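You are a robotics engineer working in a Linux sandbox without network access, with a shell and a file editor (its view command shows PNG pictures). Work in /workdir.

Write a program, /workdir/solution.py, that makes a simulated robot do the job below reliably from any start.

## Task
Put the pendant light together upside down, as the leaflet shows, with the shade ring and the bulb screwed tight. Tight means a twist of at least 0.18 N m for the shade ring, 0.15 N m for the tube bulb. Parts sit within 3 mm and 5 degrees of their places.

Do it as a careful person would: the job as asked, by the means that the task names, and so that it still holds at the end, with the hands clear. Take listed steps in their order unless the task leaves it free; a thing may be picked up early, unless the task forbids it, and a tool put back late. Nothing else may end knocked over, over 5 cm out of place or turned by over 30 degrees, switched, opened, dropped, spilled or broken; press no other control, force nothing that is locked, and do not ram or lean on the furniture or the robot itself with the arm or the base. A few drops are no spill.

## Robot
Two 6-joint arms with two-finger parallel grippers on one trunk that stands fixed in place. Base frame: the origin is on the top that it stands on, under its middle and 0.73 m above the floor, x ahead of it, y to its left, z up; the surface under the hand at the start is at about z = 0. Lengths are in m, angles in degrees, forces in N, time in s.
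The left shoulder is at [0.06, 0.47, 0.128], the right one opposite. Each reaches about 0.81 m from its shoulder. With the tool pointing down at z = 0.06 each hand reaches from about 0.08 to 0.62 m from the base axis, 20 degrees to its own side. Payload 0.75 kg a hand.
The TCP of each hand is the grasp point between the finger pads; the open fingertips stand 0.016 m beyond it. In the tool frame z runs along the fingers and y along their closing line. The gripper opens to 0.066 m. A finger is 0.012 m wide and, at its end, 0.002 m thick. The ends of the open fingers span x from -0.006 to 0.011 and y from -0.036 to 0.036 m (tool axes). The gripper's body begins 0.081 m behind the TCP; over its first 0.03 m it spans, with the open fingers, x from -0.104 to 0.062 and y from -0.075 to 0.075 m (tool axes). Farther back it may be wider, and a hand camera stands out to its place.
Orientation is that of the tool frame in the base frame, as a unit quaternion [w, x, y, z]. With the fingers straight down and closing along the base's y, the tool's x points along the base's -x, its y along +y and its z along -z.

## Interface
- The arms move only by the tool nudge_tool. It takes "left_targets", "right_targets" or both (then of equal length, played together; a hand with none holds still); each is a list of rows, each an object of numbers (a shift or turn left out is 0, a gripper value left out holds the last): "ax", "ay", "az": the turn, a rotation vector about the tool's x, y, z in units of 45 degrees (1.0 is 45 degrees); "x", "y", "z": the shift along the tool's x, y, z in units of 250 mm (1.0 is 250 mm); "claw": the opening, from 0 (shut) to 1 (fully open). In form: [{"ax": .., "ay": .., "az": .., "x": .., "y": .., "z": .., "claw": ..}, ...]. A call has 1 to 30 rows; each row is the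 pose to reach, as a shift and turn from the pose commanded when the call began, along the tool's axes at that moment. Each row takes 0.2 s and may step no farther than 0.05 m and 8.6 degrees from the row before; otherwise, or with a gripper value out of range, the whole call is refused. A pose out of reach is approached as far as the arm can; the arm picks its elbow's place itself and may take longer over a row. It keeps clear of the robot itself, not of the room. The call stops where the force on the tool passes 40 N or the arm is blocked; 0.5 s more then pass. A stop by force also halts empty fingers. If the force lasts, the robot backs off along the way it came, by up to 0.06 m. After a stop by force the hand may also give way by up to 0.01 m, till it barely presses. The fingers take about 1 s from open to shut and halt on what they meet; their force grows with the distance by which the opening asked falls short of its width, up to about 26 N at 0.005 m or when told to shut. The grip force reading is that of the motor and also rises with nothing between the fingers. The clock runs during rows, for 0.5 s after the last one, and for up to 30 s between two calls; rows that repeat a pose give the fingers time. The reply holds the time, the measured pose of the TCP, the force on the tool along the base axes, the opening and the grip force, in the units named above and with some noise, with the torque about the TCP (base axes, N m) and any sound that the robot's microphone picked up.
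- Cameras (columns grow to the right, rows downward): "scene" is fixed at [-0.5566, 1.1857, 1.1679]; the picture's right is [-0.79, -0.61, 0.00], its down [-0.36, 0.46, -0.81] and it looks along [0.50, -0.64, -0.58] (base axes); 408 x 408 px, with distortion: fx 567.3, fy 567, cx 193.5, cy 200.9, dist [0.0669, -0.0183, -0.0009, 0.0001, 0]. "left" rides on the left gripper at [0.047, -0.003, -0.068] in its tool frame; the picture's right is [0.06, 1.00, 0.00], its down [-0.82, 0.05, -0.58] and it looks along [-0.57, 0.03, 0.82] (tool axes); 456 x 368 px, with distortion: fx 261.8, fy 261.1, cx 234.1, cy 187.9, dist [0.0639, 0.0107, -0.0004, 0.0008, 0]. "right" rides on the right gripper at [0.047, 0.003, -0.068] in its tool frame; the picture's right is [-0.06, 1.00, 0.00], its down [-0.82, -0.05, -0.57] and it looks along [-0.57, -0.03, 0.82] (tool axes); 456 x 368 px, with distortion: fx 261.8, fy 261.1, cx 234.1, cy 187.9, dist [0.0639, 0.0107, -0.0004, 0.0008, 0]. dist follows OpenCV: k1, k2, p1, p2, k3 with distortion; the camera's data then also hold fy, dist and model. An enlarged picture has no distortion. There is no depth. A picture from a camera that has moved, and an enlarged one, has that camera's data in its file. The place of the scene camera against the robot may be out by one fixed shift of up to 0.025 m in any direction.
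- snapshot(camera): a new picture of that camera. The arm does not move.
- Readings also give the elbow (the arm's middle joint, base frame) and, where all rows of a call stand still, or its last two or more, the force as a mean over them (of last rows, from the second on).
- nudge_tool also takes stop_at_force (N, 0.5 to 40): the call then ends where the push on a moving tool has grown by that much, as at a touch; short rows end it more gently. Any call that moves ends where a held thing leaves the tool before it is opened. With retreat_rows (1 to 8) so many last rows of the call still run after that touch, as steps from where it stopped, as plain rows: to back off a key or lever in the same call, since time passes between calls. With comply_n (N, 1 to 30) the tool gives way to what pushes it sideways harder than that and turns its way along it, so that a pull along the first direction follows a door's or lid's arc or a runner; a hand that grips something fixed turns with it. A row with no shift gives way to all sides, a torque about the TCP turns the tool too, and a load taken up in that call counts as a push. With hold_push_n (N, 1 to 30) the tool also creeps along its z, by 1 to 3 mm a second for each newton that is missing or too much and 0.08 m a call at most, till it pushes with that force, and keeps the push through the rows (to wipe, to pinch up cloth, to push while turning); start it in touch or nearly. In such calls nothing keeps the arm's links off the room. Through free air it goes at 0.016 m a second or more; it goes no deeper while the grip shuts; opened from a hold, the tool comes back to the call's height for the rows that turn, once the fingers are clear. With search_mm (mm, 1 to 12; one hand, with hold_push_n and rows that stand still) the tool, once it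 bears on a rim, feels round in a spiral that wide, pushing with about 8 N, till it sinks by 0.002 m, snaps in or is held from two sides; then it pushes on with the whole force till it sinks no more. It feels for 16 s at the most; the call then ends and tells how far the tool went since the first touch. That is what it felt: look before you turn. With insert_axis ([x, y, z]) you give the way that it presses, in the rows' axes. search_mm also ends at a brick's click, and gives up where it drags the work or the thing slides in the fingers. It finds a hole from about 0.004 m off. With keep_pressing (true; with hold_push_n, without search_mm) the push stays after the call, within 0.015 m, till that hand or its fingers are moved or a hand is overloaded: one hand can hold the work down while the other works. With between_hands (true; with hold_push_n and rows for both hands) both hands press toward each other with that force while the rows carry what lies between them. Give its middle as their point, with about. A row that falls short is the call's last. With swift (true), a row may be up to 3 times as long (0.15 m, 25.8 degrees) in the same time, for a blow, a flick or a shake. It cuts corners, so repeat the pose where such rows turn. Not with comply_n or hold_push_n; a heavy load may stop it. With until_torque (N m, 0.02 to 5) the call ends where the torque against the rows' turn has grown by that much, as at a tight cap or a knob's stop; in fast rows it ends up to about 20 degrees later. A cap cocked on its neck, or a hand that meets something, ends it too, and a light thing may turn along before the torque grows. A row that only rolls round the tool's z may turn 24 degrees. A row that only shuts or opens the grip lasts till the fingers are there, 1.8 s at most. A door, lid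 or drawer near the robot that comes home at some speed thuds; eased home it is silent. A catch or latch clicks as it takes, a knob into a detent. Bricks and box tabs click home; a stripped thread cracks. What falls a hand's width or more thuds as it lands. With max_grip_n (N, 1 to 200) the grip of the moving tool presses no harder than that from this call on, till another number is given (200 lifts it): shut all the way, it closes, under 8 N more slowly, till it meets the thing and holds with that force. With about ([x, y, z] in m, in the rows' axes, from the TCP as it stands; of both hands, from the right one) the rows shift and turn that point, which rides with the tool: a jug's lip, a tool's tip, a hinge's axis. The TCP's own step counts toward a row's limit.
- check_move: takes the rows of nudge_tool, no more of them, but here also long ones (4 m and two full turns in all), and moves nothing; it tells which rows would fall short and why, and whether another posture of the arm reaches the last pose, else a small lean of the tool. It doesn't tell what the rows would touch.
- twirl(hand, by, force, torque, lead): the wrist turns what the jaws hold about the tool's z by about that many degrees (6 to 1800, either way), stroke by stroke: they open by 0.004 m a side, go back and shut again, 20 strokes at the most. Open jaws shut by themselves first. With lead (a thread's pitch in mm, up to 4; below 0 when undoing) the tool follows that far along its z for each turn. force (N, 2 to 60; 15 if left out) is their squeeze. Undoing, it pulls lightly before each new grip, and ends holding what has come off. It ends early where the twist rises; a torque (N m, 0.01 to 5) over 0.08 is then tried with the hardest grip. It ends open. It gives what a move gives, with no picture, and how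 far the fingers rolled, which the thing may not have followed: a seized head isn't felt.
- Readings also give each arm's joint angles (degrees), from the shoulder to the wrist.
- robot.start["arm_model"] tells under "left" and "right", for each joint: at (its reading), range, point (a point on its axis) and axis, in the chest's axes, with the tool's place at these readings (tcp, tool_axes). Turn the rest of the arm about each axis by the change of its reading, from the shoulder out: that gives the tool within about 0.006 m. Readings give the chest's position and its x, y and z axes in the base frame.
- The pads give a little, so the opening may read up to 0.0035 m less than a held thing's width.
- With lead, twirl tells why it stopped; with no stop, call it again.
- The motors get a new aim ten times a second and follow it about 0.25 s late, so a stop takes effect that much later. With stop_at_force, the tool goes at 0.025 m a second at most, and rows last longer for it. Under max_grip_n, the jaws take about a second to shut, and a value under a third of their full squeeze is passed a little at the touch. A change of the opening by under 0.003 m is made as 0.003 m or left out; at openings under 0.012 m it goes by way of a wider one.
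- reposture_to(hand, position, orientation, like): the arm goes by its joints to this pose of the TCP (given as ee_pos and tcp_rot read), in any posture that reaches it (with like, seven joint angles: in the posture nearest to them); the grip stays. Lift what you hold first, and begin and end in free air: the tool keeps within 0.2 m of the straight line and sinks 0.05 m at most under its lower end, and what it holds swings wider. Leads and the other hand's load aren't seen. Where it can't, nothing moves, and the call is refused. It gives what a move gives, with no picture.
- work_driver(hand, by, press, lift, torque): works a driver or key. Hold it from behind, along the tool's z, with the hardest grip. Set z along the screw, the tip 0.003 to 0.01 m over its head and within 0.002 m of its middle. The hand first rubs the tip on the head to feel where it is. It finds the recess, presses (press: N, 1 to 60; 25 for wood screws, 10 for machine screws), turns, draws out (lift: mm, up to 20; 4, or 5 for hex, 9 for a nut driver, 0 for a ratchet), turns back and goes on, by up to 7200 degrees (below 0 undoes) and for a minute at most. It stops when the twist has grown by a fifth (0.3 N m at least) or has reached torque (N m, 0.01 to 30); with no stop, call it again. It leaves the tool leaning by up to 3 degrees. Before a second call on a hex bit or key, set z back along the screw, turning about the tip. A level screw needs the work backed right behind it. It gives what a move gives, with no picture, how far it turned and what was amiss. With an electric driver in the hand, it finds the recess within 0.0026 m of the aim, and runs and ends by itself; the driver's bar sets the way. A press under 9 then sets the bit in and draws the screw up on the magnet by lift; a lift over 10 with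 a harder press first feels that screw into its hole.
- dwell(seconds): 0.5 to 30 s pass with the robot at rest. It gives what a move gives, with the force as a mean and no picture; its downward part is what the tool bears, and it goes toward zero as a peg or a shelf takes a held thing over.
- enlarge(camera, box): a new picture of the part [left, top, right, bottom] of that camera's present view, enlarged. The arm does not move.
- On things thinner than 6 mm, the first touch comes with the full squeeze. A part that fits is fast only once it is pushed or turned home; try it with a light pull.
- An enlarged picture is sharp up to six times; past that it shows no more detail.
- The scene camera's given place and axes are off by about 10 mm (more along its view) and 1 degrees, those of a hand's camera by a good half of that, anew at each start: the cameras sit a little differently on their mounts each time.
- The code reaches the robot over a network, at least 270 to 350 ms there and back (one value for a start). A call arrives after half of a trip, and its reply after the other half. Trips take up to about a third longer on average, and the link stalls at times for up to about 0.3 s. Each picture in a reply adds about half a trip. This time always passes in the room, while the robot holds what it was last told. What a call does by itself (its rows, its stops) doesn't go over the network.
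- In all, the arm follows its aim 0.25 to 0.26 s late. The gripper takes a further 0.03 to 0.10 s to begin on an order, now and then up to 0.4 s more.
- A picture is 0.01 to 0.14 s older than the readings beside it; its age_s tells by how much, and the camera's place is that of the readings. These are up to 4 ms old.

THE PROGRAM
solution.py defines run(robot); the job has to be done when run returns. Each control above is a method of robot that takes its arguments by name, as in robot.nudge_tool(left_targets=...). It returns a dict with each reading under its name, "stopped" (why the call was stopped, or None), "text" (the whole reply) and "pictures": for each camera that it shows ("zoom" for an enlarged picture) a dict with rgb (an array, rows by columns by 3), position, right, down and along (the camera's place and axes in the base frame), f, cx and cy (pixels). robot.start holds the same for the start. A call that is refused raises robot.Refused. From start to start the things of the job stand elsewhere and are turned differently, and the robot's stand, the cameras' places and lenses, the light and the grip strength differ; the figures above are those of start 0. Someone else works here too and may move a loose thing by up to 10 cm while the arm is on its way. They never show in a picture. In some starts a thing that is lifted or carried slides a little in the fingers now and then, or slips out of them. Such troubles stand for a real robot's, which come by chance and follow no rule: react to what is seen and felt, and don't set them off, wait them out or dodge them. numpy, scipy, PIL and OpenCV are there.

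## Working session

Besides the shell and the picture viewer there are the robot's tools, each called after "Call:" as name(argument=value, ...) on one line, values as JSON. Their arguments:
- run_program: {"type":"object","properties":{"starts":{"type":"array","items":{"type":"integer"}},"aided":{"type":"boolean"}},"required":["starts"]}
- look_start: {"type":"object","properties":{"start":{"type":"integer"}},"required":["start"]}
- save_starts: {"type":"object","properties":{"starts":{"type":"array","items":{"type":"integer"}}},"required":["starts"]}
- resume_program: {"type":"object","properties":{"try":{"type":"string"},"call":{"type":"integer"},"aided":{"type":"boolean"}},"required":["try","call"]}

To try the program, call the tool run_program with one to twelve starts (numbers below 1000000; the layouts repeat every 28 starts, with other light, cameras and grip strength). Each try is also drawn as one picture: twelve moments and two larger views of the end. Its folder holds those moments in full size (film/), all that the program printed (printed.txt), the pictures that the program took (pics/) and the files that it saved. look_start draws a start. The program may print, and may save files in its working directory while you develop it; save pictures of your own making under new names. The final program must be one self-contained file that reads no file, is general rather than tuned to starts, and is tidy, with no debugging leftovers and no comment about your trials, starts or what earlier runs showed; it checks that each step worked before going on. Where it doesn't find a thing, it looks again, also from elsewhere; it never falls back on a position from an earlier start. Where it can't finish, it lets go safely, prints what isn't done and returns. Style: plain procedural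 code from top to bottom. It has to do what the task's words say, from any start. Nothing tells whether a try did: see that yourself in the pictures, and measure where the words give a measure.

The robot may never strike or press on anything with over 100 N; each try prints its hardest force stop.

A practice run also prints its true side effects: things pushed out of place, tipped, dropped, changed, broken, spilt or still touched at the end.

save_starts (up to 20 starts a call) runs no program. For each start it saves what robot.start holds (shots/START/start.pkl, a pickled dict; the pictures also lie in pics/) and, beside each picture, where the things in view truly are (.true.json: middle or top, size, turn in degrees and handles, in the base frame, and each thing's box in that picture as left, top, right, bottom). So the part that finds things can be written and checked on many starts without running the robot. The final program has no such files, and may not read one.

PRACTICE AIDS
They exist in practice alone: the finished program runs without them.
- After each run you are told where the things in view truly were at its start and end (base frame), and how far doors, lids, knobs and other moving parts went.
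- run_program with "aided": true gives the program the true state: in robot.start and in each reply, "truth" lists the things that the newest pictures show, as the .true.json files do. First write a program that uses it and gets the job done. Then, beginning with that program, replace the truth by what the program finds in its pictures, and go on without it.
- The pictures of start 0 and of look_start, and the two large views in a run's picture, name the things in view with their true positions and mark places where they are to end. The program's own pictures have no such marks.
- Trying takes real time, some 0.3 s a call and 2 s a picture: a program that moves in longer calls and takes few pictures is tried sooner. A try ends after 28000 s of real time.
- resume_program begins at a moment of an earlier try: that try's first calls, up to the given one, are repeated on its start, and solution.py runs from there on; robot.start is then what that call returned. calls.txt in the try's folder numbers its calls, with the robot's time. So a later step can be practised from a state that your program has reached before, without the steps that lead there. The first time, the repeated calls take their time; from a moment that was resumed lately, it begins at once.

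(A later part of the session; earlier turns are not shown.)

```bash
cd /workdir && cat src/c_find.py src/d_plan.py
```

```text
# ---------------------------------------------------------------- finding things

CELL = 0.0025
GRID = np.stack(np.meshgrid(np.arange(0.0, 0.66, CELL), np.arange(-0.62, 0.56, CELL), indexing="ij"), -1)


def stencil(name, heading):
    """Seen from above and turned by heading: the cells that a thing covers and those around it."""
    span = np.arange(-48, 49) * CELL if name == "shade" else np.arange(-32, 33) * CELL
    x, y = np.meshgrid(span, span, indexing="ij")
    along, across = np.moveaxis(np.stack([x, y], -1) @ spin(heading)[:2, :2], -1, 0)
    radius = np.hypot(x, y)
    if name == "body":
        edge = np.maximum(abs(along), abs(across))
        return edge < 0.055, (edge > 0.065) & (edge < 0.078)
    if name == "shade":
        return (radius > 0.03) & (radius < 0.085), (radius > 0.1) & (radius < 0.115)
    if name == "bulb":
        glass = np.hypot(along - np.clip(along, -0.003, 0.034), across)
        neck = (along > -0.05) & (along < 0) & (abs(across) < np.maximum(0.011, 0.019 + 0.3 * along))
        inside = (glass < 0.019) | neck
        near, far = (cv2.dilate(inside.astype(np.uint8), cv2.getStructuringElement(cv2.MORPH_ELLIPSE, (k, k))) > 0
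                     for k in (5, 11))
        return inside, far & ~near
    return (radius > 0.019) & (radius < 0.027), (radius < 0.011) | (radius > 0.033) & (radius < 0.038)


def lying_pose(name, place, heading, level):
    """A thing as it would lie on a level with its middle over this place."""
    if name == "bulb":
        turn = spin(heading)[:3, :3] @ rotation([0, np.pi / 2, 0])
        return frame(turn, [*place, level + BULB_RADIUS] - turn[:, 2] * BULB_LENGTH / 2)
    return frame(spin(heading)[:3, :3], [*place, level])


def guesses(view, name):
    """Likely poses of a thing, from the picture laid flat on the bench."""
    level = {"body": PLATE_TOP, "shade": 0.045, "bulb": 0.03}.get(name, 0.022)
    points = np.c_[GRID.reshape(-1, 2), np.full(GRID[..., 0].size, level)]
    in_camera = carry(inv(camera_pose(view)), points)
    pixels = project(view, in_camera)
    shown = (sample(view["free"], pixels) * (in_camera[:, 2] > 0.02)).reshape(GRID.shape[:2]).astype(np.float32)
    colour = "gold" if name == "body" else COLOUR[name]
    match = shown * sample(view["maps"][colour], pixels).reshape(shown.shape)
    headings = {"body": range(-45, 45, 9), "bulb": range(0, 360, 12)}.get(name, [0])
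    scores = []
    for heading in headings:
        means = []
        for cells in stencil(name, heading):
            kernel = (cells / cells.sum()).astype(np.float32)
            share = cv2.filter2D(shown, -1, kernel, borderType=cv2.BORDER_CONSTANT)
            total = cv2.filter2D(match, -1, kernel, borderType=cv2.BORDER_CONSTANT)
            means.append(np.where(share > 0.65, total / np.maximum(share, 0.1), np.nan))
        scores.append(np.nan_to_num(means[0] - means[1]))
    best, which = np.max(scores, 0), np.argmax(scores, 0)
    poses = []
    while len(poses) < 3 and best.max() > 0.2:
        cell = np.unravel_index(best.argmax(), best.shape)
        poses.append(lying_pose(name, GRID[cell], headings[which[cell]], 0 if name == "body" else BOARD_TOP))
        best[norm(GRID - GRID[cell], axis=2) < max(0.035, RADIUS[name])] = 0
    return poses


def measure(view, name, guess, doubt_of_guess, span, blockers=()):
    """Fit a thing near a guessed pose (base frame); the result's "world" is where it is. None if it isn't."""
    camera = camera_pose(view)
    result = fit(view, name, inv(camera) @ guess, doubt_of_guess, span,
                 [(other, inv(camera) @ pose) for other, pose in blockers])
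    result["world"] = camera @ result["pose"]
    return result if result["share"] > 0.6 and result["count"] >= 20 else None


def plausible(name, pose):
    """Whether a thing could lie so: on the bench and not inside a fixture or another thing."""
    centre = middle(name, pose)
    if name == "body":
        return abs(pose[2, 3]) < 0.04
    apart = box_distance(FIXTURES, carry(inv(places["body"]), [centre]))
    return (0 < centre[2] < 0.055 and apart > (0.016 if name == "bulb" else 0)
            and all(norm(centre - middle(other, there)) > RADIUS[other] for other, there in others(name)))


def find(view, name):
    """Seek a thing that lies on the bench anywhere in a picture."""
    found = []
    for guess in guesses(view, name):
        rough, span = (doubt(0.012, 0.012, 4, 5), 0.012) if name in ("body", "shade") else (doubt(0.008, 0.008, 10), 0.007)
        result = measure(view, name, guess, rough, span, others(name) * (name != "body"))
        if result and result["share"] > 0.67 and plausible(name, result["world"]):
            result["merit"] = result["share"] * min(1, result["count"] / 60) - 0.5 * norm(result["pose"][:3, 3])
            found.append(result)
    return max(found, key=lambda result: result["merit"], default=None)


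def settled(name, pose):
    """A measured pose as the part would rest there: level, or leaning over the board's edge. Its y axis is level."""
    centre, axis = middle(name, pose), pose[:3, 2] * (1 if name == "bulb" else np.sign(pose[2, 2]))
    heading, slope = np.degrees(np.arctan2(axis[1], axis[0])), np.arccos(axis[2])
    local = carry(inv(places["body"]), centre)[:2]
    overhang = local - np.clip(local, *np.outer([-1, 1], np.subtract(BOARD_HALF, 0.003)))
    if name in ("collar", "ring", "washer") and (0 if slope > 0.2 else 0.006) < norm(overhang) < 0.027:
        heading = np.degrees(np.arctan2(*(places["body"][:2, :2] @ overhang)[::-1]))
        slope = np.arcsin(BOARD_TOP / (RADIUS[name] + max(0, norm(overhang) - 0.005)))
    elif name != "bulb" and slope < (0.06 if name == "shade" else 0.3):
        heading, slope = 0, 0
    turn = spin(heading)[:3, :3] @ rotation([0, slope, 0])
    lowest = ground(centre[None], -0.003)[0] + (BULB_RADIUS if name == "bulb" else HEIGHT[name] / 2)
    centre[2] = max(centre[2], lowest - 0.002)
    return frame(turn, centre - turn[:, 2] * HEIGHT[name] / 2)


# ---------------------------------------------------------------- room for the hands

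def box_points(low, high):
    spans = (np.linspace(a, b, int((b - a) / 0.012) + 2) for a, b in zip(low, high))
    points = np.array(list(itertools.product(*spans)))
    return points[(np.isclose(points, low) | np.isclose(points, high)).any(1)]


# The gripper behind its fingers, in the tool's frame: rail, camera, housing and wrist.
HAND_POINTS = np.vstack([box_points(low, high) for low, high in (
    ((-0.032, -0.075, -0.115), (0.032, 0.075, -0.081)),
    ((0.03, -0.016, -0.105), (0.062, 0.016, -0.065)),
    ((-0.09, -0.025, -0.12), (-0.03, 0.025, -0.1)),
    ((-0.106, -0.025, -0.165), (-0.03, 0.025, -0.12)),
    ((-0.04, -0.04, -0.24), (0.04, 0.04, -0.115)))])
# Boxes as (middle, half size). Around the body: its plate, the block and the leaflet.
FIXTURES = [((0, 0, 0.016), (0.07, 0.07, 0.016)), ((0.06, -0.24, 0.017), (0.025, 0.025, 0.017)),
            ((0.4, 0.465, 0.135), (0.25, 0.3, 0.135))]
# What parts may lie on: the board and the washer's sticks.
SUPPORTS = [((0, 0, 0), (*BOARD_HALF, BOARD_TOP)), ((0.06, -0.14, 0), (0.028, 0.017, 0.02))]
# In the base frame: the robot's mast and the feet of its arms.
ROBOT_PARTS = [((0, 0, 0.5), (0.04, 0.04, 0.5)), ((0.06, 0.47, 0.1), (0.07, 0.07, 0.1)),
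               ((0.06, -0.47, 0.1), (0.07, 0.07, 0.1))]


def finger_points(opening):
    return np.array([(x, side * (opening / 2 + y), FINGERTIP - back)
                     for back in np.r_[0, 0.004, 0.008:0.1:0.008] for side in (-1, 1)
                     for x in np.linspace(-0.004 - 0.28 * back, 0.01 + 0.22 * back, 3)
                     for y in (0, 0.003 + min(0.47 * back, 0.025))])


def part_points(name, pose):
    return carry(pose, np.vstack([circle(radius, height, 16)[0] for radius, height in PROFILE[name]]))


def box_distance(boxes, points):
    centres, halves = np.array(boxes).transpose(1, 0, 2)
    beyond = abs(points[:, None] - centres) - halves
    return (norm(np.maximum(beyond, 0), axis=2) + np.minimum(beyond.max(2), 0)).min()


def profile_distance(profile, points):
    corners = np.array(profile)
    flat = np.c_[np.hypot(points[:, 0], points[:, 1]), points[:, 2]]
    flat = flat[((flat < corners.max(0) + 0.06) & (flat > corners.min(0) - 0.06)).all(1)]
    offsets, steps = flat[:, None] - corners[:-1], np.diff(corners, axis=0)
    part = np.clip((offsets * steps).sum(2) / (steps ** 2).sum(1), 0, 1)
    return norm(offsets - part[..., None] * steps, axis=2).min(initial=0.06)


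def ground(points, margin=0.0):
    """Height of the bench, the board or the sticks under each point."""
    local, level = carry(inv(places["body"]), points), np.zeros(len(points))
    for centre, half in SUPPORTS:
        level[(abs(local - centre) < np.add(half, margin))[:, :2].all(1)] = half[2]
    return level


def clearance(points, things):
    """Least distance from the points to the robot, the fixtures and the given (name, pose) things."""
    local = carry(inv(places["body"]), points)
    return min(box_distance(ROBOT_PARTS, points), box_distance(FIXTURES, local), profile_distance(STEM, local),
               *(profile_distance(PROFILE[name], carry(inv(pose), points)) for name, pose in things))


def others(name):
    return [(other, pose) for other, pose in places.items() if other != name]


def lamp(body):
    """The body and the parts on it, as (name, pose) things."""
    return [("body", body), ("foot", body)] + [(part, home(part, body)) for part in fitted]


def home(name, body=None, lift=0.0):
    """A part's pose on the body."""
    body = places["body"] if body is None else body
    return frame(place=body[:3, 3] + [0, 0, SEAT[name] + lift])


# ---------------------------------------------------------------- planning grips

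# Per part: the point between the pads in its own frame and in the tool's, the opening to
# come with, and the leans (degrees from its axis) at which it can be gripped.
RING_LEANS = (0, -15, 15, -30, 30, -45, 45)
GRIP = {
    "collar": ((0, 0, 0.007), (0.003, 0, 0.011), FULL_OPENING, RING_LEANS),
    "washer": ((0, 0, 0.002), (0.003, 0, 0.011), FULL_OPENING, RING_LEANS),
    "ring": ((0, 0, 0.008), (0.003, 0, 0.011), FULL_OPENING, RING_LEANS),
    "shade": ((0, 0.094, 0.036), (0.0035, 0, 0.011), 0.026, (0,)),
    "bulb": ((0, 0, 0.062), (0.0035, 0, 0.003), 0.062, (-45, -38, -52, 45, -70, 70, -90, 90, 0)),
}
ENOUGH_ROOM = 0.012


def backed(tool, rise):
    """The tool drawn back along its fingers till it is this much higher."""
    return shifted(tool, tool[:3, 2] * rise / tool[2, 2])


def way_out(tool, rise):
    """The way from a grip: first straight up, then back along the fingers."""
    return backed(shifted(tool, [0, 0, min(rise, 0.02)]), max(rise - 0.02, 0))


def aloft(tool, load=None):
    """The tool raised till it clears the lamp with its load, a (name, hold) pair."""
    points = np.vstack([HAND_POINTS, finger_points(0), *([part_points(load[0], inv(load[1]))] if load else [])])
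    top = SEAT["shade"] + SHADE_HEIGHT if "shade" in fitted else SOCKET_TOP + 0.01
    return shifted(tool, [0, 0, max(0, top + 0.02 - carry(tool, points)[:, 2].min())])


def room_at(hand, name, tool, hold, things):
    """Least room for the hand on its way to and from a grip; None if it can't get there."""
    path = [way_out(tool, rise) for rise in np.arange(0, 0.061, 0.01)]
    top = aloft(path[-1], (name, hold))
    if any(posture(hand, pose) is None for pose in (top, tool)):
        return None
    path += [shifted(path[-1], [0, 0, rise]) for rise in np.arange(0.015, top[2, 3] - path[-1][2, 3], 0.015)]
    shape, low = np.vstack([HAND_POINTS, finger_points(GRIP[name][2])]), carry(tool, HAND_POINTS)
    return min(ENOUGH_ROOM, (low[:, 2] - ground(low, 0.005)).min(),
               clearance(np.vstack([carry(pose, shape) for pose in path]), things))


def fitting_turn(hand, name, hold, things):
    """The best turn about the socket (a pose) for fitting a part that is held so; None if there is none."""
    lean = np.degrees(np.arctan2(hold[2, 0], -hold[2, 2]))
    if name == "bulb" and not -62 < lean < -28:     # else the hand's camera can't see the cap
        return None
    shape = np.vstack([HAND_POINTS, finger_points(GRIP[name][2])[48:]])
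    choices = []
    for turn in map(spin, range(0, 360, 10)):
        tool = home(name, lift=0.003) @ turn @ hold
        high = aloft(tool, (name, hold))
        angles = posture(hand, high)
        if angles is not None and clearance(carry(tool, shape), things) > 0.006:
            choices.append((max(norm(wrist_offset(hand, high)), 0.55) + 0.005 * abs(angles[5]), len(choices), turn))
    return min(choices)[2] if choices else None


def plan_grip(name, pose, things, hands=HANDS, for_fitting=True):
    """The best (hand, tool pose) for taking a part at a pose; None if there is no room or reach."""
    on_part, on_tool, opening, leans = GRIP[name]
    tips = np.vstack([finger_points(width)[:12] for width in (opening, min(opening, 2 * RADIUS[name]))])
    choices = []
    for lean, yaw in itertools.product(leans, range(0, 360, 15)):
        hold = spin(yaw) @ frame(downward(0, lean), on_part - downward(0, lean) @ on_tool)
        tool = pose @ hold
        ends = carry(tool, tips)
        rise = max(0, (ground(ends, 0.003) - ends[:, 2]).max() + (-0.0005 if name == "washer" else 0.0015))
        if tool[2, 2] < -0.57 and abs(tool[2, 1]) < 0.15 and rise < 0.007:
            tool[2, 3] += rise
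            cost = rise + 0.003 * ((tilt(tool) / 45) ** 2 + for_fitting * (lean / 45) ** 2) + 0.02 * abs(tool[2, 1])
            for hand in hands:
                turning = norm(difference(tool_pose(hand), tool)[3:])
                choices.append((cost + 0.005 * norm(wrist_offset(hand, tool)) + 0.0005 * turning, hand, lean, tool))
    best, best_score, fits = None, -np.inf, {}
    for cost, hand, lean, tool in sorted(choices, key=lambda choice: choice[0]):
        if ENOUGH_ROOM - cost <= best_score:
            break
        hold = inv(pose) @ tool
        if for_fitting and (hand, lean) not in fits:
            on_body = [thing for thing in things if thing[0] == "shade" and thing[1][2, 3] > 0.1]
            fits[hand, lean] = fitting_turn(hand, name, hold, on_body) is not None
        room = room_at(hand, name, tool, hold, things) if fits.get((hand, lean), True) else None
        if room is not None and room > 0.004 and room - cost > best_score:
            best, best_score = (hand, tool), room - cost
    return best


def plan_spot(hand, name, hold):
    """A free, level place to lay a held part from which it can be taken for fitting; None if there is none."""
    things = others(name)
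    later = things + [("shade", home("shade"))] * (name in ("washer", "ring", "bulb"))
    here, spots = tool_pose(hand)[:2, 3], []
    for place in itertools.product(np.arange(0.11, 0.42, 0.025), np.arange(-0.38, 0.39, 0.025)):
        around = circle(max(RADIUS[name], HEIGHT[name] / 2) + 0.006, 0.025, 16)[0] + [*place, 0]
        level, free = ground(around), clearance(around, things)
        if np.ptp(level) == 0 and free > 0.015 and norm(place - places["body"][:2, 3]) > 0.15:
            spots.append((0.05 * norm(place - here) - free, place, level[0]))
    for _, place, level in sorted(spots):
        toward = arms[hand]["point"][1][:2] - place
        for heading in np.degrees(np.arctan2(toward[1], toward[0])) + np.array([0, 60, -60, 120, -120, 180]):
            spot = lying_pose(name, place, heading, level)
            if (room_at(hand, name, spot @ hold, hold, things) or 0) > 0.008:
                if plan_grip(name, spot, later):
                    return spot
                if name != "bulb":
                    break
    return None
```

```bash
cd /workdir && cat src/e_steps.py
```

```text
# ---------------------------------------------------------------- going about

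def lookout(hand, spread):
    """A pose from which a hand's camera looks across the bench from its own side."""
    side = 1 if hand == "left" else -1
    return frame(downward(-90 * side), [0.27, side * spread, 0.3])


def rise(hand):
    """Take a hand up to where it can cross the bench."""
    tool = tool_pose(hand)
    if tool[2, 3] < 0.08:
        tool = way_out(tool, 0.09 - tool[2, 3])
        move(hand, tool, stride=0.015)
    high = aloft(tool, arms[hand]["holds"])
    while posture(hand, high) is None and high[2, 3] > tool[2, 3]:
        high[2, 3] -= 0.003
    if high[2, 3] > tool[2, 3] + 0.008:
        move(hand, high, stride=0.02)


def park(hand):
    if not arms[hand]["parked"]:
        rise(hand)
        move(hand, lookout(hand, 0.44))
        arms[hand]["parked"] = True


def travel(hand, target, opening=None):
    """Go up, across and down to a pose, with the other hand out of the way."""
    park(HANDS[hand == "right"])
    arms[hand]["parked"] = False
    rise(hand)
    high = aloft(target, arms[hand]["holds"])
    move(hand, high, opening, stride=0.025)
    if high[2, 3] > target[2, 3]:
        move(hand, target, stride=0.02)


# ---------------------------------------------------------------- looking round

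def learn_from(view):
    """Add what a picture shows of the body and the shade to the calibration."""
    for name in ("body", "shade"):
        found = find(view, name) if name == "body" or "body" in places else None
        if found:
            pose = found["world"]
            heading = np.degrees(np.arctan2(pose[1, 0], pose[0, 0]))
            places.setdefault(name, lying_pose(name, pose[:2, 3], heading, 0 if name == "body" else BOARD_TOP))
            found = measure(view, name, frame(places[name][:3, :3], pose[:3, 3]),
                            doubt(0.01, 0.01, 4, 3 if name == "body" else 0.01), 0.008)
        if found:
            note(view, name, found)
    calibrate()


def survey():
    """Calibrate both arms on their fingers, the body and the shade, and find the loose parts."""
    views = []
    for hand in HANDS[::-1]:
        park(hand)
    for hand, side in zip(HANDS, (-1, 1)):
        for opening in (0.025, 0.045, FULL_OPENING):
            set_claw(hand, opening)
            sight_fingers(look(hand))
        calibrate()
        for spread in (0.44, 0.29, 0.15):
            travel(hand, lookout(hand, spread))
            views.append(look(hand))
            learn_from(views[-1])
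        if "body" not in places:
            raise RuntimeError("the pendant body is not in sight")
        for yaw, lean, offset in ((40, -10, (-0.07, 0.08)), (130, -5, (0.03, 0.11))):
            place = places["body"][:3, 3] + [offset[0], side * offset[1], 0.24]
            if posture(hand, frame(downward(-side * yaw, lean), place)) is not None:
                travel(hand, frame(downward(-side * yaw, lean), place))
                views.append(look(hand))
                learn_from(views[-1])
    for name in ("bulb", "washer", "collar", "ring"):
        found = [result for result in (find(view, name) for view in views) if result]
        if found:
            places[name] = settled(name, max(found, key=lambda result: result["merit"])["world"])
    for name in SEAT:
        if name not in places:
            seek(name)


def seek(name):
    """Look for a part from one place after another."""
    found = []
    stations = [(hand, lookout(hand, spread)) for hand in HANDS for spread in (0.44, 0.29, 0.15)]
    stations += [(hand, frame(downward(yaw * side), [x, side * y, 0.26])) for hand, side in zip(HANDS, (-1, 1))
                 for yaw, x, y in ((0, 0.2, 0.35), (0, 0.12, 0.15), (-150, 0.36, 0.2))]
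    for hand, pose in stations:
        travel(hand, pose, FULL_OPENING)
        found += filter(None, [find(look(hand), name)])
        if any(result["merit"] > 0.65 for result in found):
            break
    if not found:
        raise RuntimeError(f"the {name} is not in sight")
    places[name] = settled(name, max(found, key=lambda result: result["merit"])["world"])


def look_again(hand, name):
    """Measure a part and its neighbours anew, from close by."""
    view = look(hand)
    for part in sorted(set(places) - {"body", *fitted}, key=lambda part: part == name):
        pixel = project(view, carry(inv(camera_pose(view)), [middle(part, places[part])]))
        if part == name or sample(view["free"], pixel)[0] and norm(places[part][:2, 3] - places[name][:2, 3]) < 0.15:
            found = (measure(view, part, places[part], doubt(0.004, 0.003, 6), 0.006, others(part))
                     or find(view, part))
            if found:
                places[part] = settled(part, found["world"])
            elif part == name:
                del places[name]
                raise RuntimeError(f"the {name} is no longer there")


def measure_socket(view, guess):
    """The body's pose, from the socket or the ring on it; None if neither is seen."""
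    name = "ring" if "ring" in fitted else "body"
    seat, top = (home("ring", np.eye(4)), HEIGHT["ring"]) if name == "ring" else (np.eye(4), SOCKET_TOP)
    hiding = [thing for thing in lamp(guess) if thing[0] not in (name, "foot")]
    found = measure(view, name, guess @ seat, doubt(0.003, 0.002, 0.4, 1), 0.005, hiding)
    if not found:
        return None
    return frame(guess[:3, :3], carry(found["world"], [0, 0, top]) - [0, 0, seat[2, 3] + top])


def socket_view(tool):
    """A pose near a fitting pose, turned alike, from which the camera sees the socket well."""
    top = places["body"][:3, 3] + [0, 0, SOCKET_TOP]
    aside = tool[:3, 1] * (tool[:3, 1] @ (tool[:3, 3] - top)) / 2
    return backed(frame(tool[:3, :3], top + aside), 0.06)


def sight_socket(hand, tool):
    """Where the body stands for this arm when its hand is turned like this tool pose."""
    for shift in (0, 0.03, -0.03):
        pose = shifted(socket_view(tool), shift * tool[:3, 0] * [1, 1, 0])
        if posture(hand, aloft(pose)) is not None:
            travel(hand, pose, FULL_OPENING)
            body = measure_socket(look(hand), places["body"])
            if body is not None:
                return body
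    raise RuntimeError("the socket is not in sight")


# ---------------------------------------------------------------- taking and laying down

def measure_hold(hand, view, blockers=()):
    """See how the part sits in the fingers. False if it isn't seen there."""
    name, hold = arms[hand]["holds"]
    hold = spin(-np.degrees(np.arctan2(-hold[0, 1], hold[1, 1]))) @ hold
    tool, pivot, found = camera_pose(view) @ inv(mount(hand)), frame(place=GRIP[name][1]), []
    unsure = np.r_[0.004, 0.002, 0.004, np.radians([3 if name == "shade" else 1, 6, 0.01])]
    for swing in (0,) if blockers else (0, 15, -15, 35, -35):
        guess = tool @ pivot @ frame(rotation([0, np.radians(swing), 0])) @ inv(pivot) @ inv(hold)
        found += filter(None, [measure(view, name, guess, unsure, 0.005, blockers)])
        if any(result["share"] > 0.8 for result in found):
            break
    if found:
        arms[hand]["holds"] = name, inv(max(found, key=lambda result: result["share"])["world"]) @ tool
    return bool(found)


def grips(hand, name):
    """Whether the fingers stand as wide as the part."""
    width = 0.003 if name == "shade" else 2 * RADIUS[name]
    return -0.0045 < reading(hand, "grip_width") - width < 0.003


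def pick_up(hand, name, for_fitting):
    """Come down on a part, looking twice on the way, grip it and lift it."""
    height = None
    for _ in range(7):
        plan = plan_grip(name, places[name], others(name), [hand], for_fitting)
        if plan is None:
            raise RuntimeError(f"there is no room to grip the {name}")
        tool = plan[1]
        miss = difference(tool_pose(hand), way_out(tool, height or 0))
        if height is None or norm(miss[:3]) > 0.02 or norm(miss[3:]) > 0.3:
            height = 0.06
            travel(hand, way_out(tool, height), GRIP[name][2])
        elif height > 0.04:
            height = 0.038
            move(hand, way_out(tool, height), stride=0.015)
        else:
            break
        look_again(hand, name)
    else:
        raise RuntimeError(f"the {name} doesn't lie still")
    move(hand, way_out(tool, 0.02), stride=0.012)
    trim(hand, tool[:3, 3], tolerance=0.001)
    for _ in range(3):
        move(hand, tool, stride=0.008)
        if tool_pose(hand)[2, 3] < tool[2, 3] + 0.0015:
            break
    trim(hand, tool[:3, 3], tolerance=0.0012)
    hold = inv(places[name]) @ tool_pose(hand)
    set_claw(hand, 0)
    if not grips(hand, name):
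        raise RuntimeError(f"the fingers missed the {name}")
    arms[hand]["holds"] = name, hold
    del places[name]
    move(hand, way_out(tool, 0.02), stride=0.006)
    move(hand, way_out(tool, 0.06), stride=0.015)
    if not measure_hold(hand, look(hand)):
        raise RuntimeError(f"the {name} is not seen in the fingers")


def let_go(hand):
    name, hold = arms[hand]["holds"]
    places[name] = tool_pose(hand) @ inv(hold)
    set_claw(hand, GRIP[name][2])
    arms[hand]["holds"] = None


def lay_down(hand):
    """Lay the held part on a free place from which it can be taken well."""
    name, hold = arms[hand]["holds"]
    spot = plan_spot(hand, name, hold)
    if spot is None:
        raise RuntimeError(f"there is no free place for the {name}")
    tool = spot @ hold
    tool[2, 3] += max(0, spot[2, 3] * (name != "bulb") - carry(tool, finger_points(0.05))[:, 2].min())
    travel(hand, way_out(tool, 0.06))
    move(hand, way_out(tool, 0.02), stride=0.012)
    for _ in range(3):
        move(hand, tool, stride=0.005)
        if tool_pose(hand)[2, 3] < tool[2, 3] + 0.0015:
            break
    let_go(hand)
    places[name] = spot
    rise(hand)


def move_aside(name):
    plan = plan_grip(name, places[name], others(name), for_fitting=False)
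    if plan is None:
        raise RuntimeError(f"there is no room to grip the {name}")
    pick_up(plan[0], name, for_fitting=False)
    lay_down(plan[0])


# ---------------------------------------------------------------- fitting

# Heights of a part's lower end: where it meets the socket, and where the hand lets go of it.
ENTRY = {"collar": SOCKET_TOP, "shade": SOCKET_TOP, "washer": SOCKET_TOP, "ring": SOCKET_TOP, "bulb": 0.145}
RELEASE = {"collar": 0.113, "shade": 0.125, "washer": 0.13, "ring": 0.14, "bulb": 0.132}


def held_pose(hand):
    return tool_pose(hand) @ inv(arms[hand]["holds"][1])


def fitting_pose(hand, name, hold, body, height):
    """The tool's pose with the part upright over the socket, its lower end at this height."""
    turn = fitting_turn(hand, name, hold, [("shade", home("shade"))] * ("shade" in fitted))
    if turn is None:
        raise RuntimeError(f"the {name} sits badly in the fingers")
    return home(name, body, height - SEAT[name]) @ turn @ hold


def lower(hand, body):
    """Lower the held part along the socket in small steps, till it is down or blocked."""
    name, hold = arms[hand]["holds"]
    goal = body[2, 3] + RELEASE[name]
    left_to_go = held_pose(hand)[2, 3] - goal + 0.008
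    while left_to_go > 0 and held_pose(hand)[2, 3] > goal + 0.0005:
        if held_pose(hand)[2, 3] > body[2, 3] + ENTRY[name] + 0.001:
            trim(hand, body[:3, 3], inv(hold)[:3, 3])
        step = np.clip(held_pose(hand)[2, 3] - goal, 0.002, 0.004)
        play(hand, [shifted(forward(hand, arms[hand]["aim"])[0], [0, 0, -step])])
        left_to_go -= step


def put_on(hand, body):
    """Carry the held part over the socket, lower it and let go once it is seen to be down."""
    name = arms[hand]["holds"][0]
    for attempt in range(4):
        if attempt:
            travel(hand, frame(downward(0), [0.18, lookout(hand, 0.3)[1, 3], 0.24]))
            measure_hold(hand, look(hand))
        travel(hand, fitting_pose(hand, name, arms[hand]["holds"][1], body, ENTRY[name] + 0.022))
        for gap in (0.016, 0.008):
            measure_hold(hand, look(hand), lamp(body))
            move(hand, fitting_pose(hand, name, arms[hand]["holds"][1], body, ENTRY[name] + gap), stride=0.008)
        lower(hand, body)
        measure_hold(hand, look(hand), lamp(body))
        if held_pose(hand)[2, 3] < body[2, 3] + RELEASE[name] + 0.005 and tilt(held_pose(hand)) < 8:
            let_go(hand)
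            move(hand, backed(tool_pose(hand), 0.03), stride=0.01)
            return
        move(hand, shifted(tool_pose(hand), [0, 0, body[2, 3] + ENTRY[name] + 0.022 - held_pose(hand)[2, 3]]),
             stride=0.008)
    raise RuntimeError(f"the {name} doesn't go on")


def check_seat(hand, name, body, height):
    """See that a part sits level on the body with its lower end at this height."""
    facing = turning_pose(hand, places["body"], 0.22)
    travel(hand, shifted(facing, 0.11 * facing[:3, 0]) @ frame(rotation([0, np.radians(-10), 0])), FULL_OPENING)
    view = look(hand)
    body = measure_socket(view, places["body"]) if name in ("collar", "shade", "washer") else body
    found = measure(view, name, home(name, body, height - SEAT[name]), doubt(0.001, 0.005, 5), 0.006, lamp(body))
    if not found:
        raise RuntimeError(f"the {name} is not seen on the body")
    places[name] = settled(name, found["world"])
    miss = found["world"][:3, 3] - body[:3, 3] - [0, 0, height]
    if norm(miss) > 0.005 or tilt(found["world"]) > 8:
        raise RuntimeError(f"the {name} doesn't sit well")


# ---------------------------------------------------------------- screwing

# Per part: the TCP's height for turning it, the opening between strokes and the thread's pitch.
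THREAD = {"ring": (0.154, 0.063, 0.0025), "bulb": (0.203, 0.056, 0.0033)}
STROKE_END = 160        # degrees of the wrist's roll, either way


def roll(hand, degrees, pitch=0.0, rate=10, **options):
    start, count = forward(hand, arms[hand]["aim"])[0], int(abs(degrees) / rate) + 1
    path = [start @ frame(place=[0, 0, pitch * angle / 360]) @ spin(angle)
            for angle in np.linspace(0, degrees, count + 1)[1:]]
    return play(hand, path, **options)


def wrist_roll(hand):
    return reading(hand, "joint angles")[6]


def twist(hand):
    """The torque that resists a tightening turn."""
    return reading(hand, "ft_torque")[2]


def turning_pose(hand, body, height):
    """The tool upright over the socket, its camera on the shoulder's side."""
    outward = body[:3, 3] - arms[hand]["point"][1]
    return frame(downward(np.degrees(np.arctan2(outward[1], outward[0]))), body[:3, 3] + [0, 0, height])


def pull_tight(hand, idle):
    """Turn on in small steps. True once the twist is well over what the free thread takes."""
    for _ in range(8):
        roll(hand, 2)
        if twist(hand) > idle + 0.33:
            return True
    return False


def screw(hand, name, body):
    """Turn a part down its thread, stroke by stroke, till it is tight. Gives the turns made."""
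    height, opening, pitch = THREAD[name]
    tool = turning_pose(hand, body, height)
    beside = shifted(tool, 0.08 * tool[:3, 0])
    travel(hand, beside if name == "bulb" else shifted(tool, [0, 0, 0.025]), FULL_OPENING)
    if name == "bulb":
        move(hand, tool, stride=0.015)
    turned, tight, idle = 0, False, []
    while not tight and turned < 8 * 360:
        roll(hand, -STROKE_END - wrist_roll(hand), rate=20)
        for _ in range(3):
            if abs(tool_pose(hand)[2, 3] - tool[2, 3]) > 0.0015:
                move(hand, tool @ spin(wrist_roll(hand) + np.degrees(arms[hand]["error"][5])), stride=0.008)
        trim(hand, tool[:3, 3], tolerance=0.0007)
        set_claw(hand, 0)
        if not grips(hand, name):
            raise RuntimeError(f"the fingers missed the {name}")
        while not tight and wrist_roll(hand) < STROKE_END - 20:
            before = wrist_roll(hand)
            if roll(hand, min(80, STROKE_END - 5 - before), pitch, until_torque=0.2):
                tight = pull_tight(hand, np.median(idle or [0.1]))
            else:
                idle.append(twist(hand))
            turned += wrist_roll(hand) - before
        set_claw(hand, opening)
    roll(hand, -wrist_roll(hand), rate=20)
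    move(hand, beside if name == "bulb" else shifted(tool, [0, 0, 0.03]), stride=0.015)
    if not tight:
        raise RuntimeError(f"the {name} doesn't get tight")
    return turned / 360


# ---------------------------------------------------------------- the job

def make_room():
    """Move the parts that the shade would put out of reach."""
    for name in ("ring", "bulb", "washer"):
        if name in places and not plan_grip(name, places[name], others(name) + [("shade", home("shade"))]):
            move_aside(name)


def fit_part(name):
    if name == "shade":
        make_room()
    if name not in places:
        seek(name)
    if not plan_grip(name, places[name], others(name)):
        move_aside(name)
    plan = plan_grip(name, places[name], others(name))
    if plan is None:
        raise RuntimeError(f"there is no room to grip the {name}")
    hand, tool = plan
    if name in THREAD:
        turner = min(HANDS, key=lambda hand: norm(wrist_offset(hand, places["body"])))
        turner_body = sight_socket(turner, turning_pose(turner, places["body"], 0.2))
    body = sight_socket(hand, fitting_pose(hand, name, inv(places[name]) @ tool, places["body"], 0.16))
    pick_up(hand, name, for_fitting=True)
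    put_on(hand, body)
    if name in THREAD:
        turns = screw(turner, name, turner_body)
        print(f"The {name} is tight after {turns:.1f} turns.")
        hand, body = turner, turner_body
    if name != "bulb":
        check_seat(hand, name, body, SEAT[name])
    places[name] = home(name)
    fitted.append(name)


def make_safe():
    """Lay down what a hand still holds, open the hands and lift them."""
    for hand in HANDS:
        if arms[hand]["holds"] and grips(hand, arms[hand]["holds"][0]):
            lay_down(hand)
        arms[hand]["holds"] = None
        if not arms[hand]["parked"]:
            set_claw(hand, FULL_OPENING)
            rise(hand)


def run(robot):
    set_up(robot)
    survey()
    for name in SEAT:
        for _ in range(ATTEMPTS):
            try:
                fit_part(name)
                break
            except RuntimeError as trouble:
                print(f"Fitting the {name}: {trouble}.")
                make_safe()
        else:
            print("Not done:", ", ".join(part for part in SEAT if part not in fitted))
            break
    for hand in HANDS:
        park(hand)
ATTEMPTS=3
```

```bash
cd /workdir && cat dev/harness.py dev/ev.py dev/sub.py; ls runs | tail -8; ls runs/025_start12; cat runs/025_start12/trace.txt | tail -40
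```

```text
# ======== dev harness (not part of the final program)
import pickle as _pk, os as _os, traceback as _tb, copy as _cp
np.set_printoptions(precision=1, suppress=True, linewidth=200)
_LOG = []; _EV = []
_NAMES = {'collar': 'brass collar', 'shade': 'enamel shade', 'washer': 'fibre washer', 'ring': 'shade ring', 'bulb': 'tube bulb', 'body': 'pendant body'}
_TR = open('trace.txt', 'w')
def _t(*a): print('%3d %4.0f' % (len(_LOG) - 1, link['now'].get('t', 0)), *a, file=_TR, flush=True)
class _Rec:
    def __init__(s, robot, old=None, upto=0):
        s.robot = robot; s.old = old; s.upto = upto
        s.start = old[0][2] if old else robot.start
        s.Refused = getattr(robot, 'Refused', ValueError)
        _LOG.clear(); _LOG.append(('start', {}, dict(s.start)))
    def __getattr__(s, name):
        def f(**k):
            i = len(_LOG)
            if i <= s.upto:
                if i >= len(s.old): raise SystemExit('end of log')
                if s.old[i][0] != name: raise SystemExit('replay differs at %d: %s vs %s' % (i, s.old[i][0], name))
                r = s.old[i][2]
            else: r = getattr(s.robot, name)(**k)
            _LOG.append((name, k, dict(r)))
            if r.get('stopped'): _t('STOP', r['stopped'])
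            if 'sound' in r.get('text', '') or 'heard' in r.get('text', ''): _t('SOUND', [l for l in r['text'].split('\n') if 'sound' in l or 'heard' in l])
            return r
        return f
def truth(name):
    for e in _LOG[::-1]:
        for t in e[2].get('truth', []):
            if t['name'] == _NAMES.get(name, name): return t
def _tr(name):
    t, b = truth(name), truth('body')
    return '' if not (t and b) else 'true %s t%d' % (np.round((np.array(t['centre']) - [*b['centre'][:2], 0]) * 1000).astype(int), t['tilt'])
def _rel(name, pose, body=None):
    return '%s t%.0f' % ((middle(name, pose) - (places['body'] if body is None else body)[:3, 3]) * 1000, tilt(pose))
def _wrap(name, after=None, before=None):
    fn = globals()[name]
    def g(*a, **k):
        if before: before(*a, **k)
        r = fn(*a, **k)
        if after: after(r, *a, **k)
        return r
    globals()[name] = g
_B = {}
def _look(v, hand):
    _EV.append(('look', len(_LOG) - 1, _cp.deepcopy((arms, places, fitted))))
def _measure(r, view, name, guess, d, span, blockers=()):
    _EV.append(('measure', len(_LOG) - 1, name, guess, d, span, list(blockers), r))
    _B['m'] = 'none' if r is None else 's%d n%d' % (r['share'] * 100, r['count'])
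def _hold(r, hand, view, blockers=()):
    n, h = arms[hand]['holds']
    _t('  hold', n, _B['m'], inv(h)[:3, 3] * 1000, 'lean %.1f side %.1f' % (np.degrees(np.arctan2(h[2, 0], -h[2, 2])), np.degrees(h[2, 1])), '|', _rel(n, held_pose(hand), _B.get(hand)), _tr(n))
def _sock(r, hand, tool): _B[hand] = r; _t('socket', hand, _B['m'], (r[:3, 3] - places['body'][:3, 3]) * 1000)
def _claw(r, hand, opening):
    if 'body' in places: _t('  claw', hand, opening, 'w', reading(hand, 'grip_width'), 'tcp', (tool_pose(hand)[:3, 3] - _B.get(hand, places['body'])[:3, 3]) * 1000, _tr(_B.get('n', 'body')))
_wrap('look', _look); _wrap('measure', _measure); _wrap('measure_hold', _hold); _wrap('sight_socket', _sock); _wrap('set_claw', _claw)
_wrap('survey', lambda r: [_t('found', n, _rel(n, p), _tr(n)) for n, p in places.items()])
_wrap('seek', lambda r, n: _t('sought', n, _rel(n, places[n]), _tr(n)))
_wrap('look_again', lambda r, h, n: _t('  again', n, _B['m'], _rel(n, places[n]), _tr(n)))
_wrap('pick_up', None, lambda h, n, for_fitting: (_B.update(n=n), _t('PICK', h, n, for_fitting)))
_wrap('lay_down', lambda r, h: _t('laid', _rel(_B['n'], places[_B['n']]), _tr(_B['n'])))
_wrap('lower', lambda r, h, b: _t('  lowered', _rel(_B['n'], held_pose(h), b), _tr(_B['n']), 'F', reading(h, 'ft_force')), lambda h, b: _t('  lower', _rel(_B['n'], held_pose(h), b), _tr(_B['n'])))
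_wrap('check_seat', lambda r, h, n, b, z: _t('SEAT', n, _B['m'], _rel(n, places[n], b), _tr(n)))
_wrap('pull_tight', lambda r, h, i: _t('  tight', r, 'idle %.2f twist %.2f q6 %.0f' % (i, twist(h), wrist_roll(h)), _tr(_B['n'])))
_wrap('make_safe', None, lambda: _t('TROUBLE', _B.get('m'), _tb.format_exc().strip().split('\n')[-1], [l.split(', in ')[-1] for l in _tb.format_exc().split('\n') if ', in ' in l and not l.endswith(' g')]))
_run = run
def run(robot):
    old = _pk.load(open('/workdir/runs/%s/log.pkl' % _RESUME[0], 'rb')) if _RESUME else None
    try: _run(_Rec(robot, old, _RESUME[1] if _RESUME else 0))
    finally: _pk.dump(_LOG, open('log.pkl', 'wb')); _pk.dump(_EV, open('ev.pkl', 'wb'))
import sys,glob,pickle,time
for f in('a_base','b_vision','c_find','d_plan','e_steps'):exec(open('/workdir/src/%s.py'%f).read())
np.set_printoptions(precision=1,suppress=True,linewidth=220)
NM={'collar':'brass collar','shade':'enamel shade','washer':'fibre washer','ring':'shade ring','bulb':'tube bulb','body':'pendant body'}
class Run:
    def __init__(s,run):
        s.L=pickle.load(open('/workdir/runs/%s/log.pkl'%run,'rb'));s.E=pickle.load(open('/workdir/runs/%s/ev.pkl'%run,'rb'));s.Refused=KeyError;s.name=run
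        s.looks=[e[1] for e in s.E if e[0]=='look']
    def snapshot(s,camera):return s.cur
    def view(s,i):
        a,p,f=[e for e in s.E if e[0]=='look' and e[1]==i][0][2]
        import copy
        arms.clear();arms.update(copy.deepcopy(a));places.clear();places.update(copy.deepcopy(p));fitted[:]=f
        link.update(robot=s,now=[e[2] for e in s.L[:i] if 'left_ee_pos' in e[2]][-1]);s.cur=s.L[i][2]
        return look(s.L[i][1]['camera'])
    def measures(s,i):return [e[2:] for e in s.E if e[0]=='measure' and e[1]==i]
    def truth(s,i,name):
        for e in s.L[i::-1]:
            for t in e[2].get('truth',[]):
                if t['name']==NM[name]:return t
def overlay(view,items,scale=2,im=None):
    if im is None:im=cv2.resize(view['rgb'][...,::-1],None,fx=scale,fy=scale,interpolation=cv2.INTER_CUBIC)
    C=inv(camera_pose(view))
    for name,pose,bl,col in items:
        for p,n,c in visible_edges(view,name,C@pose,[(o,C@q) for o,q in bl]):
            for x,y in project(view,carry(C@pose,p)):
                if abs(x)<2000 and abs(y)<2000:cv2.circle(im,(int(((x+.5)*scale-.5)*16),int(((y+.5)*scale-.5)*16)),14,col,-1,cv2.LINE_AA,4)
    return im
def sheet(ims,cols):
    while len(ims)%cols:ims.append(0*ims[0])
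    cv2.imwrite('/workdir/pics/m.png',np.vstack([np.hstack(ims[r:r+cols]) for r in range(0,len(ims),cols)]))
if __name__=='__main__' and sys.argv[0].endswith('ev.py'):
    ims=[];sc=float(sys.argv[2])
    for a in sys.argv[3:]:
        if 'start' in a:R=Run(a);continue
        i=max(k for k in R.looks if k<=int(a));v=R.view(i)
        M=R.measures(i);im=overlay(v,[(m[0],m[1] if m[5] is None else m[5]['world'],m[4],(0,0,255) if m[5] is None else (0,255,0)) for m in M[:4]],sc)
        cv2.putText(im,'%s %d'%(R.name[4:],i),(3,14),0,.5,(0,255,255),1);ims.append(im)
    sheet(ims,int(sys.argv[1]))
def sub(p,*pairs):
    p='/workdir/src/'+p if '/' not in p else p
    s=open(p).read()
    for a,b in pairs:
        assert a in s,(p,a)
        s=s.replace(a,b)
    open(p,'w').write(s)
023_start9
024_start0
024_start12
024_start9
025_start0
025_start12
025_start2
025_start9
calls.txt
ev.pkl
film
film.png
log.pkl
pics
printed.txt
solution.py
trace.txt
129  217   hold shade s97 n36 [  5.  -92.8  48. ] lean -0.3 side 0.0 | [  4.2  -3.  181.3] t1 true [  4  -3 182] t2
130  219   lower [  1.2  -1.  166.5] t1 true [  0   0 168] t1
139  228   lowered [  1.4  -1.8 146.9] t0 true [  0  -1 148] t1 F [2.6, -3.5, -1.2]
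140  228   hold shade s95 n21 [  5.3 -92.9  47.5] lean -0.4 side 0.3 | [  1.1  -1.6 147.4] t1 true [  0  -1 148] t1
141  230   claw left 0.026 w 0.0256 tcp [ 51.3  76.  172.9] true [  0  -1 146] t0
144  234 SEAT shade s71 n53 [  0.4  -1.1 145.1] t0 true [  0  -1 146] t0
148  245 socket right s100 n48 [-0.7  0.6  2.1]
148  245 PICK right washer True
152  256   again washer s88 n85 [  60.5 -139.8   24.9] t0 true [  60 -140   22] t0
154  258   again washer s91 n88 [  60.3 -139.5   24.5] t0 true [  60 -140   22] t0
158  265   claw right 0 w 0.0528 tcp [  65.8 -142.1   30.7] true [  60 -140   22] t0
161  268   hold washer s99 n107 [ 1.5 -0.  10.8] lean 14.4 side 0.1 | [  71.2 -147.    83.4] t1 true [  70 -148   83] t0
166  281   hold washer s100 n106 [ 1.5 -0.  10.8] lean 14.3 side 0.2 | [  0.4   0.3 163. ] t1 true [ -1   1 162] t1
168  282   hold washer s100 n115 [ 1.4 -0.  10.8] lean 14.1 side 0.2 | [ -1.   -0.2 159.9] t0 true [ -2   1 160] t1
169  284   lower [ -0.9   0.1 152.2] t0 true [ -2   1 152] t1
182  298   lowered [  0.8  -0.6 134.1] t1 true [ -1   0 134] t0 F [2.6, 5.7, 6.4]
183  298   hold washer s100 n52 [ 0.9 -0.1 12.1] lean 14.4 side 0.1 | [  0.7  -0.7 132.8] t1 true [ -1   0 134] t0
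184  300   claw right 0.066 w 0.0656 tcp [ -3.7  -1.7 142.4] true [ -1   0 129] t0
188  308 SEAT washer s95 n93 [  0.1  -0.7 128. ] t0 true [ -1   0 129] t0
192  318 socket left s79 n35 [0.1 1.  3.7]
196  329 socket right s84 n33 [ 0.6 -0.1  2.6]
196  329 PICK right ring True
199  335   again ring s68 n72 [ -24.  -302.2   22.2] t0 true [ -25 -302   19] t0
201  337   again ring s73 n79 [ -23.8 -301.9   22.2] t0 true [ -25 -302   19] t0
207  346   claw right 0 w 0.0518 tcp [ -25.4 -302.2   30.5] true [ -26 -301   19] t0
210  349   hold ring s100 n101 [ 4.9  0.  17.5] lean -14.2 side -0.2 | [ -31.2 -310.3   79.7] t1 true [ -31 -310   79] t0
214  356   hold ring s97 n85 [ 4.6 -0.1 17.4] lean -14.3 side -0.2 | [ -1.   -1.1 168.7] t0 true [  0   0 167] t0
216  358   hold ring s97 n83 [ 4.6 -0.1 17.4] lean -14.3 side -0.1 | [ -1.1   0.5 163. ] t0 true [  0   2 161] t0
217  360   lower [ -1.2  -0.4 156.4] t0 true [  0   1 156] t1
237  381   lowered [ -0.3  -0.4 149.2] t1 true [  0   1 149] t0 F [-2.0, -1.7, 13.0]
238  381   hold ring s97 n82 [ 3.5  0.1 17.3] lean -15.3 side -0.3 | [  0.    0.6 149.5] t0 true [  0   1 149] t1
239  383   claw right 0.066 w 0.0656 tcp [  2.1  -0.3 150.7] true [  0   0 148] t0
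259  438   claw left 0 w 0.0518 tcp [ -0.5   0.6 149.6] true [  0   0 149] t0
380  565 STOP stopped in row 2 (left hand): the held thing left the tool; the commanded pose is now the measured one
380  567 TROUBLE s97 n82 RuntimeError: stopped in row 2 (left hand): the held thing left the tool; the commanded pose is now the measured one ['run', 'fit_part', 'screw', 'roll', 'play']
381  569   claw left 0.066 w 0.0656 tcp [-165.2   -4.9  103.6] true [-70   4  97] t79
391  584 TROUBLE none RuntimeError: the socket is not in sight ['run', 'fit_part', 'sight_socket']
392  586   claw left 0.066 w 0.0659 tcp [ 16.9 -28.7 190.6] true [  0   0 158] t0
402  596 TROUBLE none RuntimeError: the socket is not in sight ['run', 'fit_part', 'sight_socket']
403  598   claw left 0.066 w 0.0659 tcp [ 15.7 -29.  199.1] true [  0   0 158] t0
```

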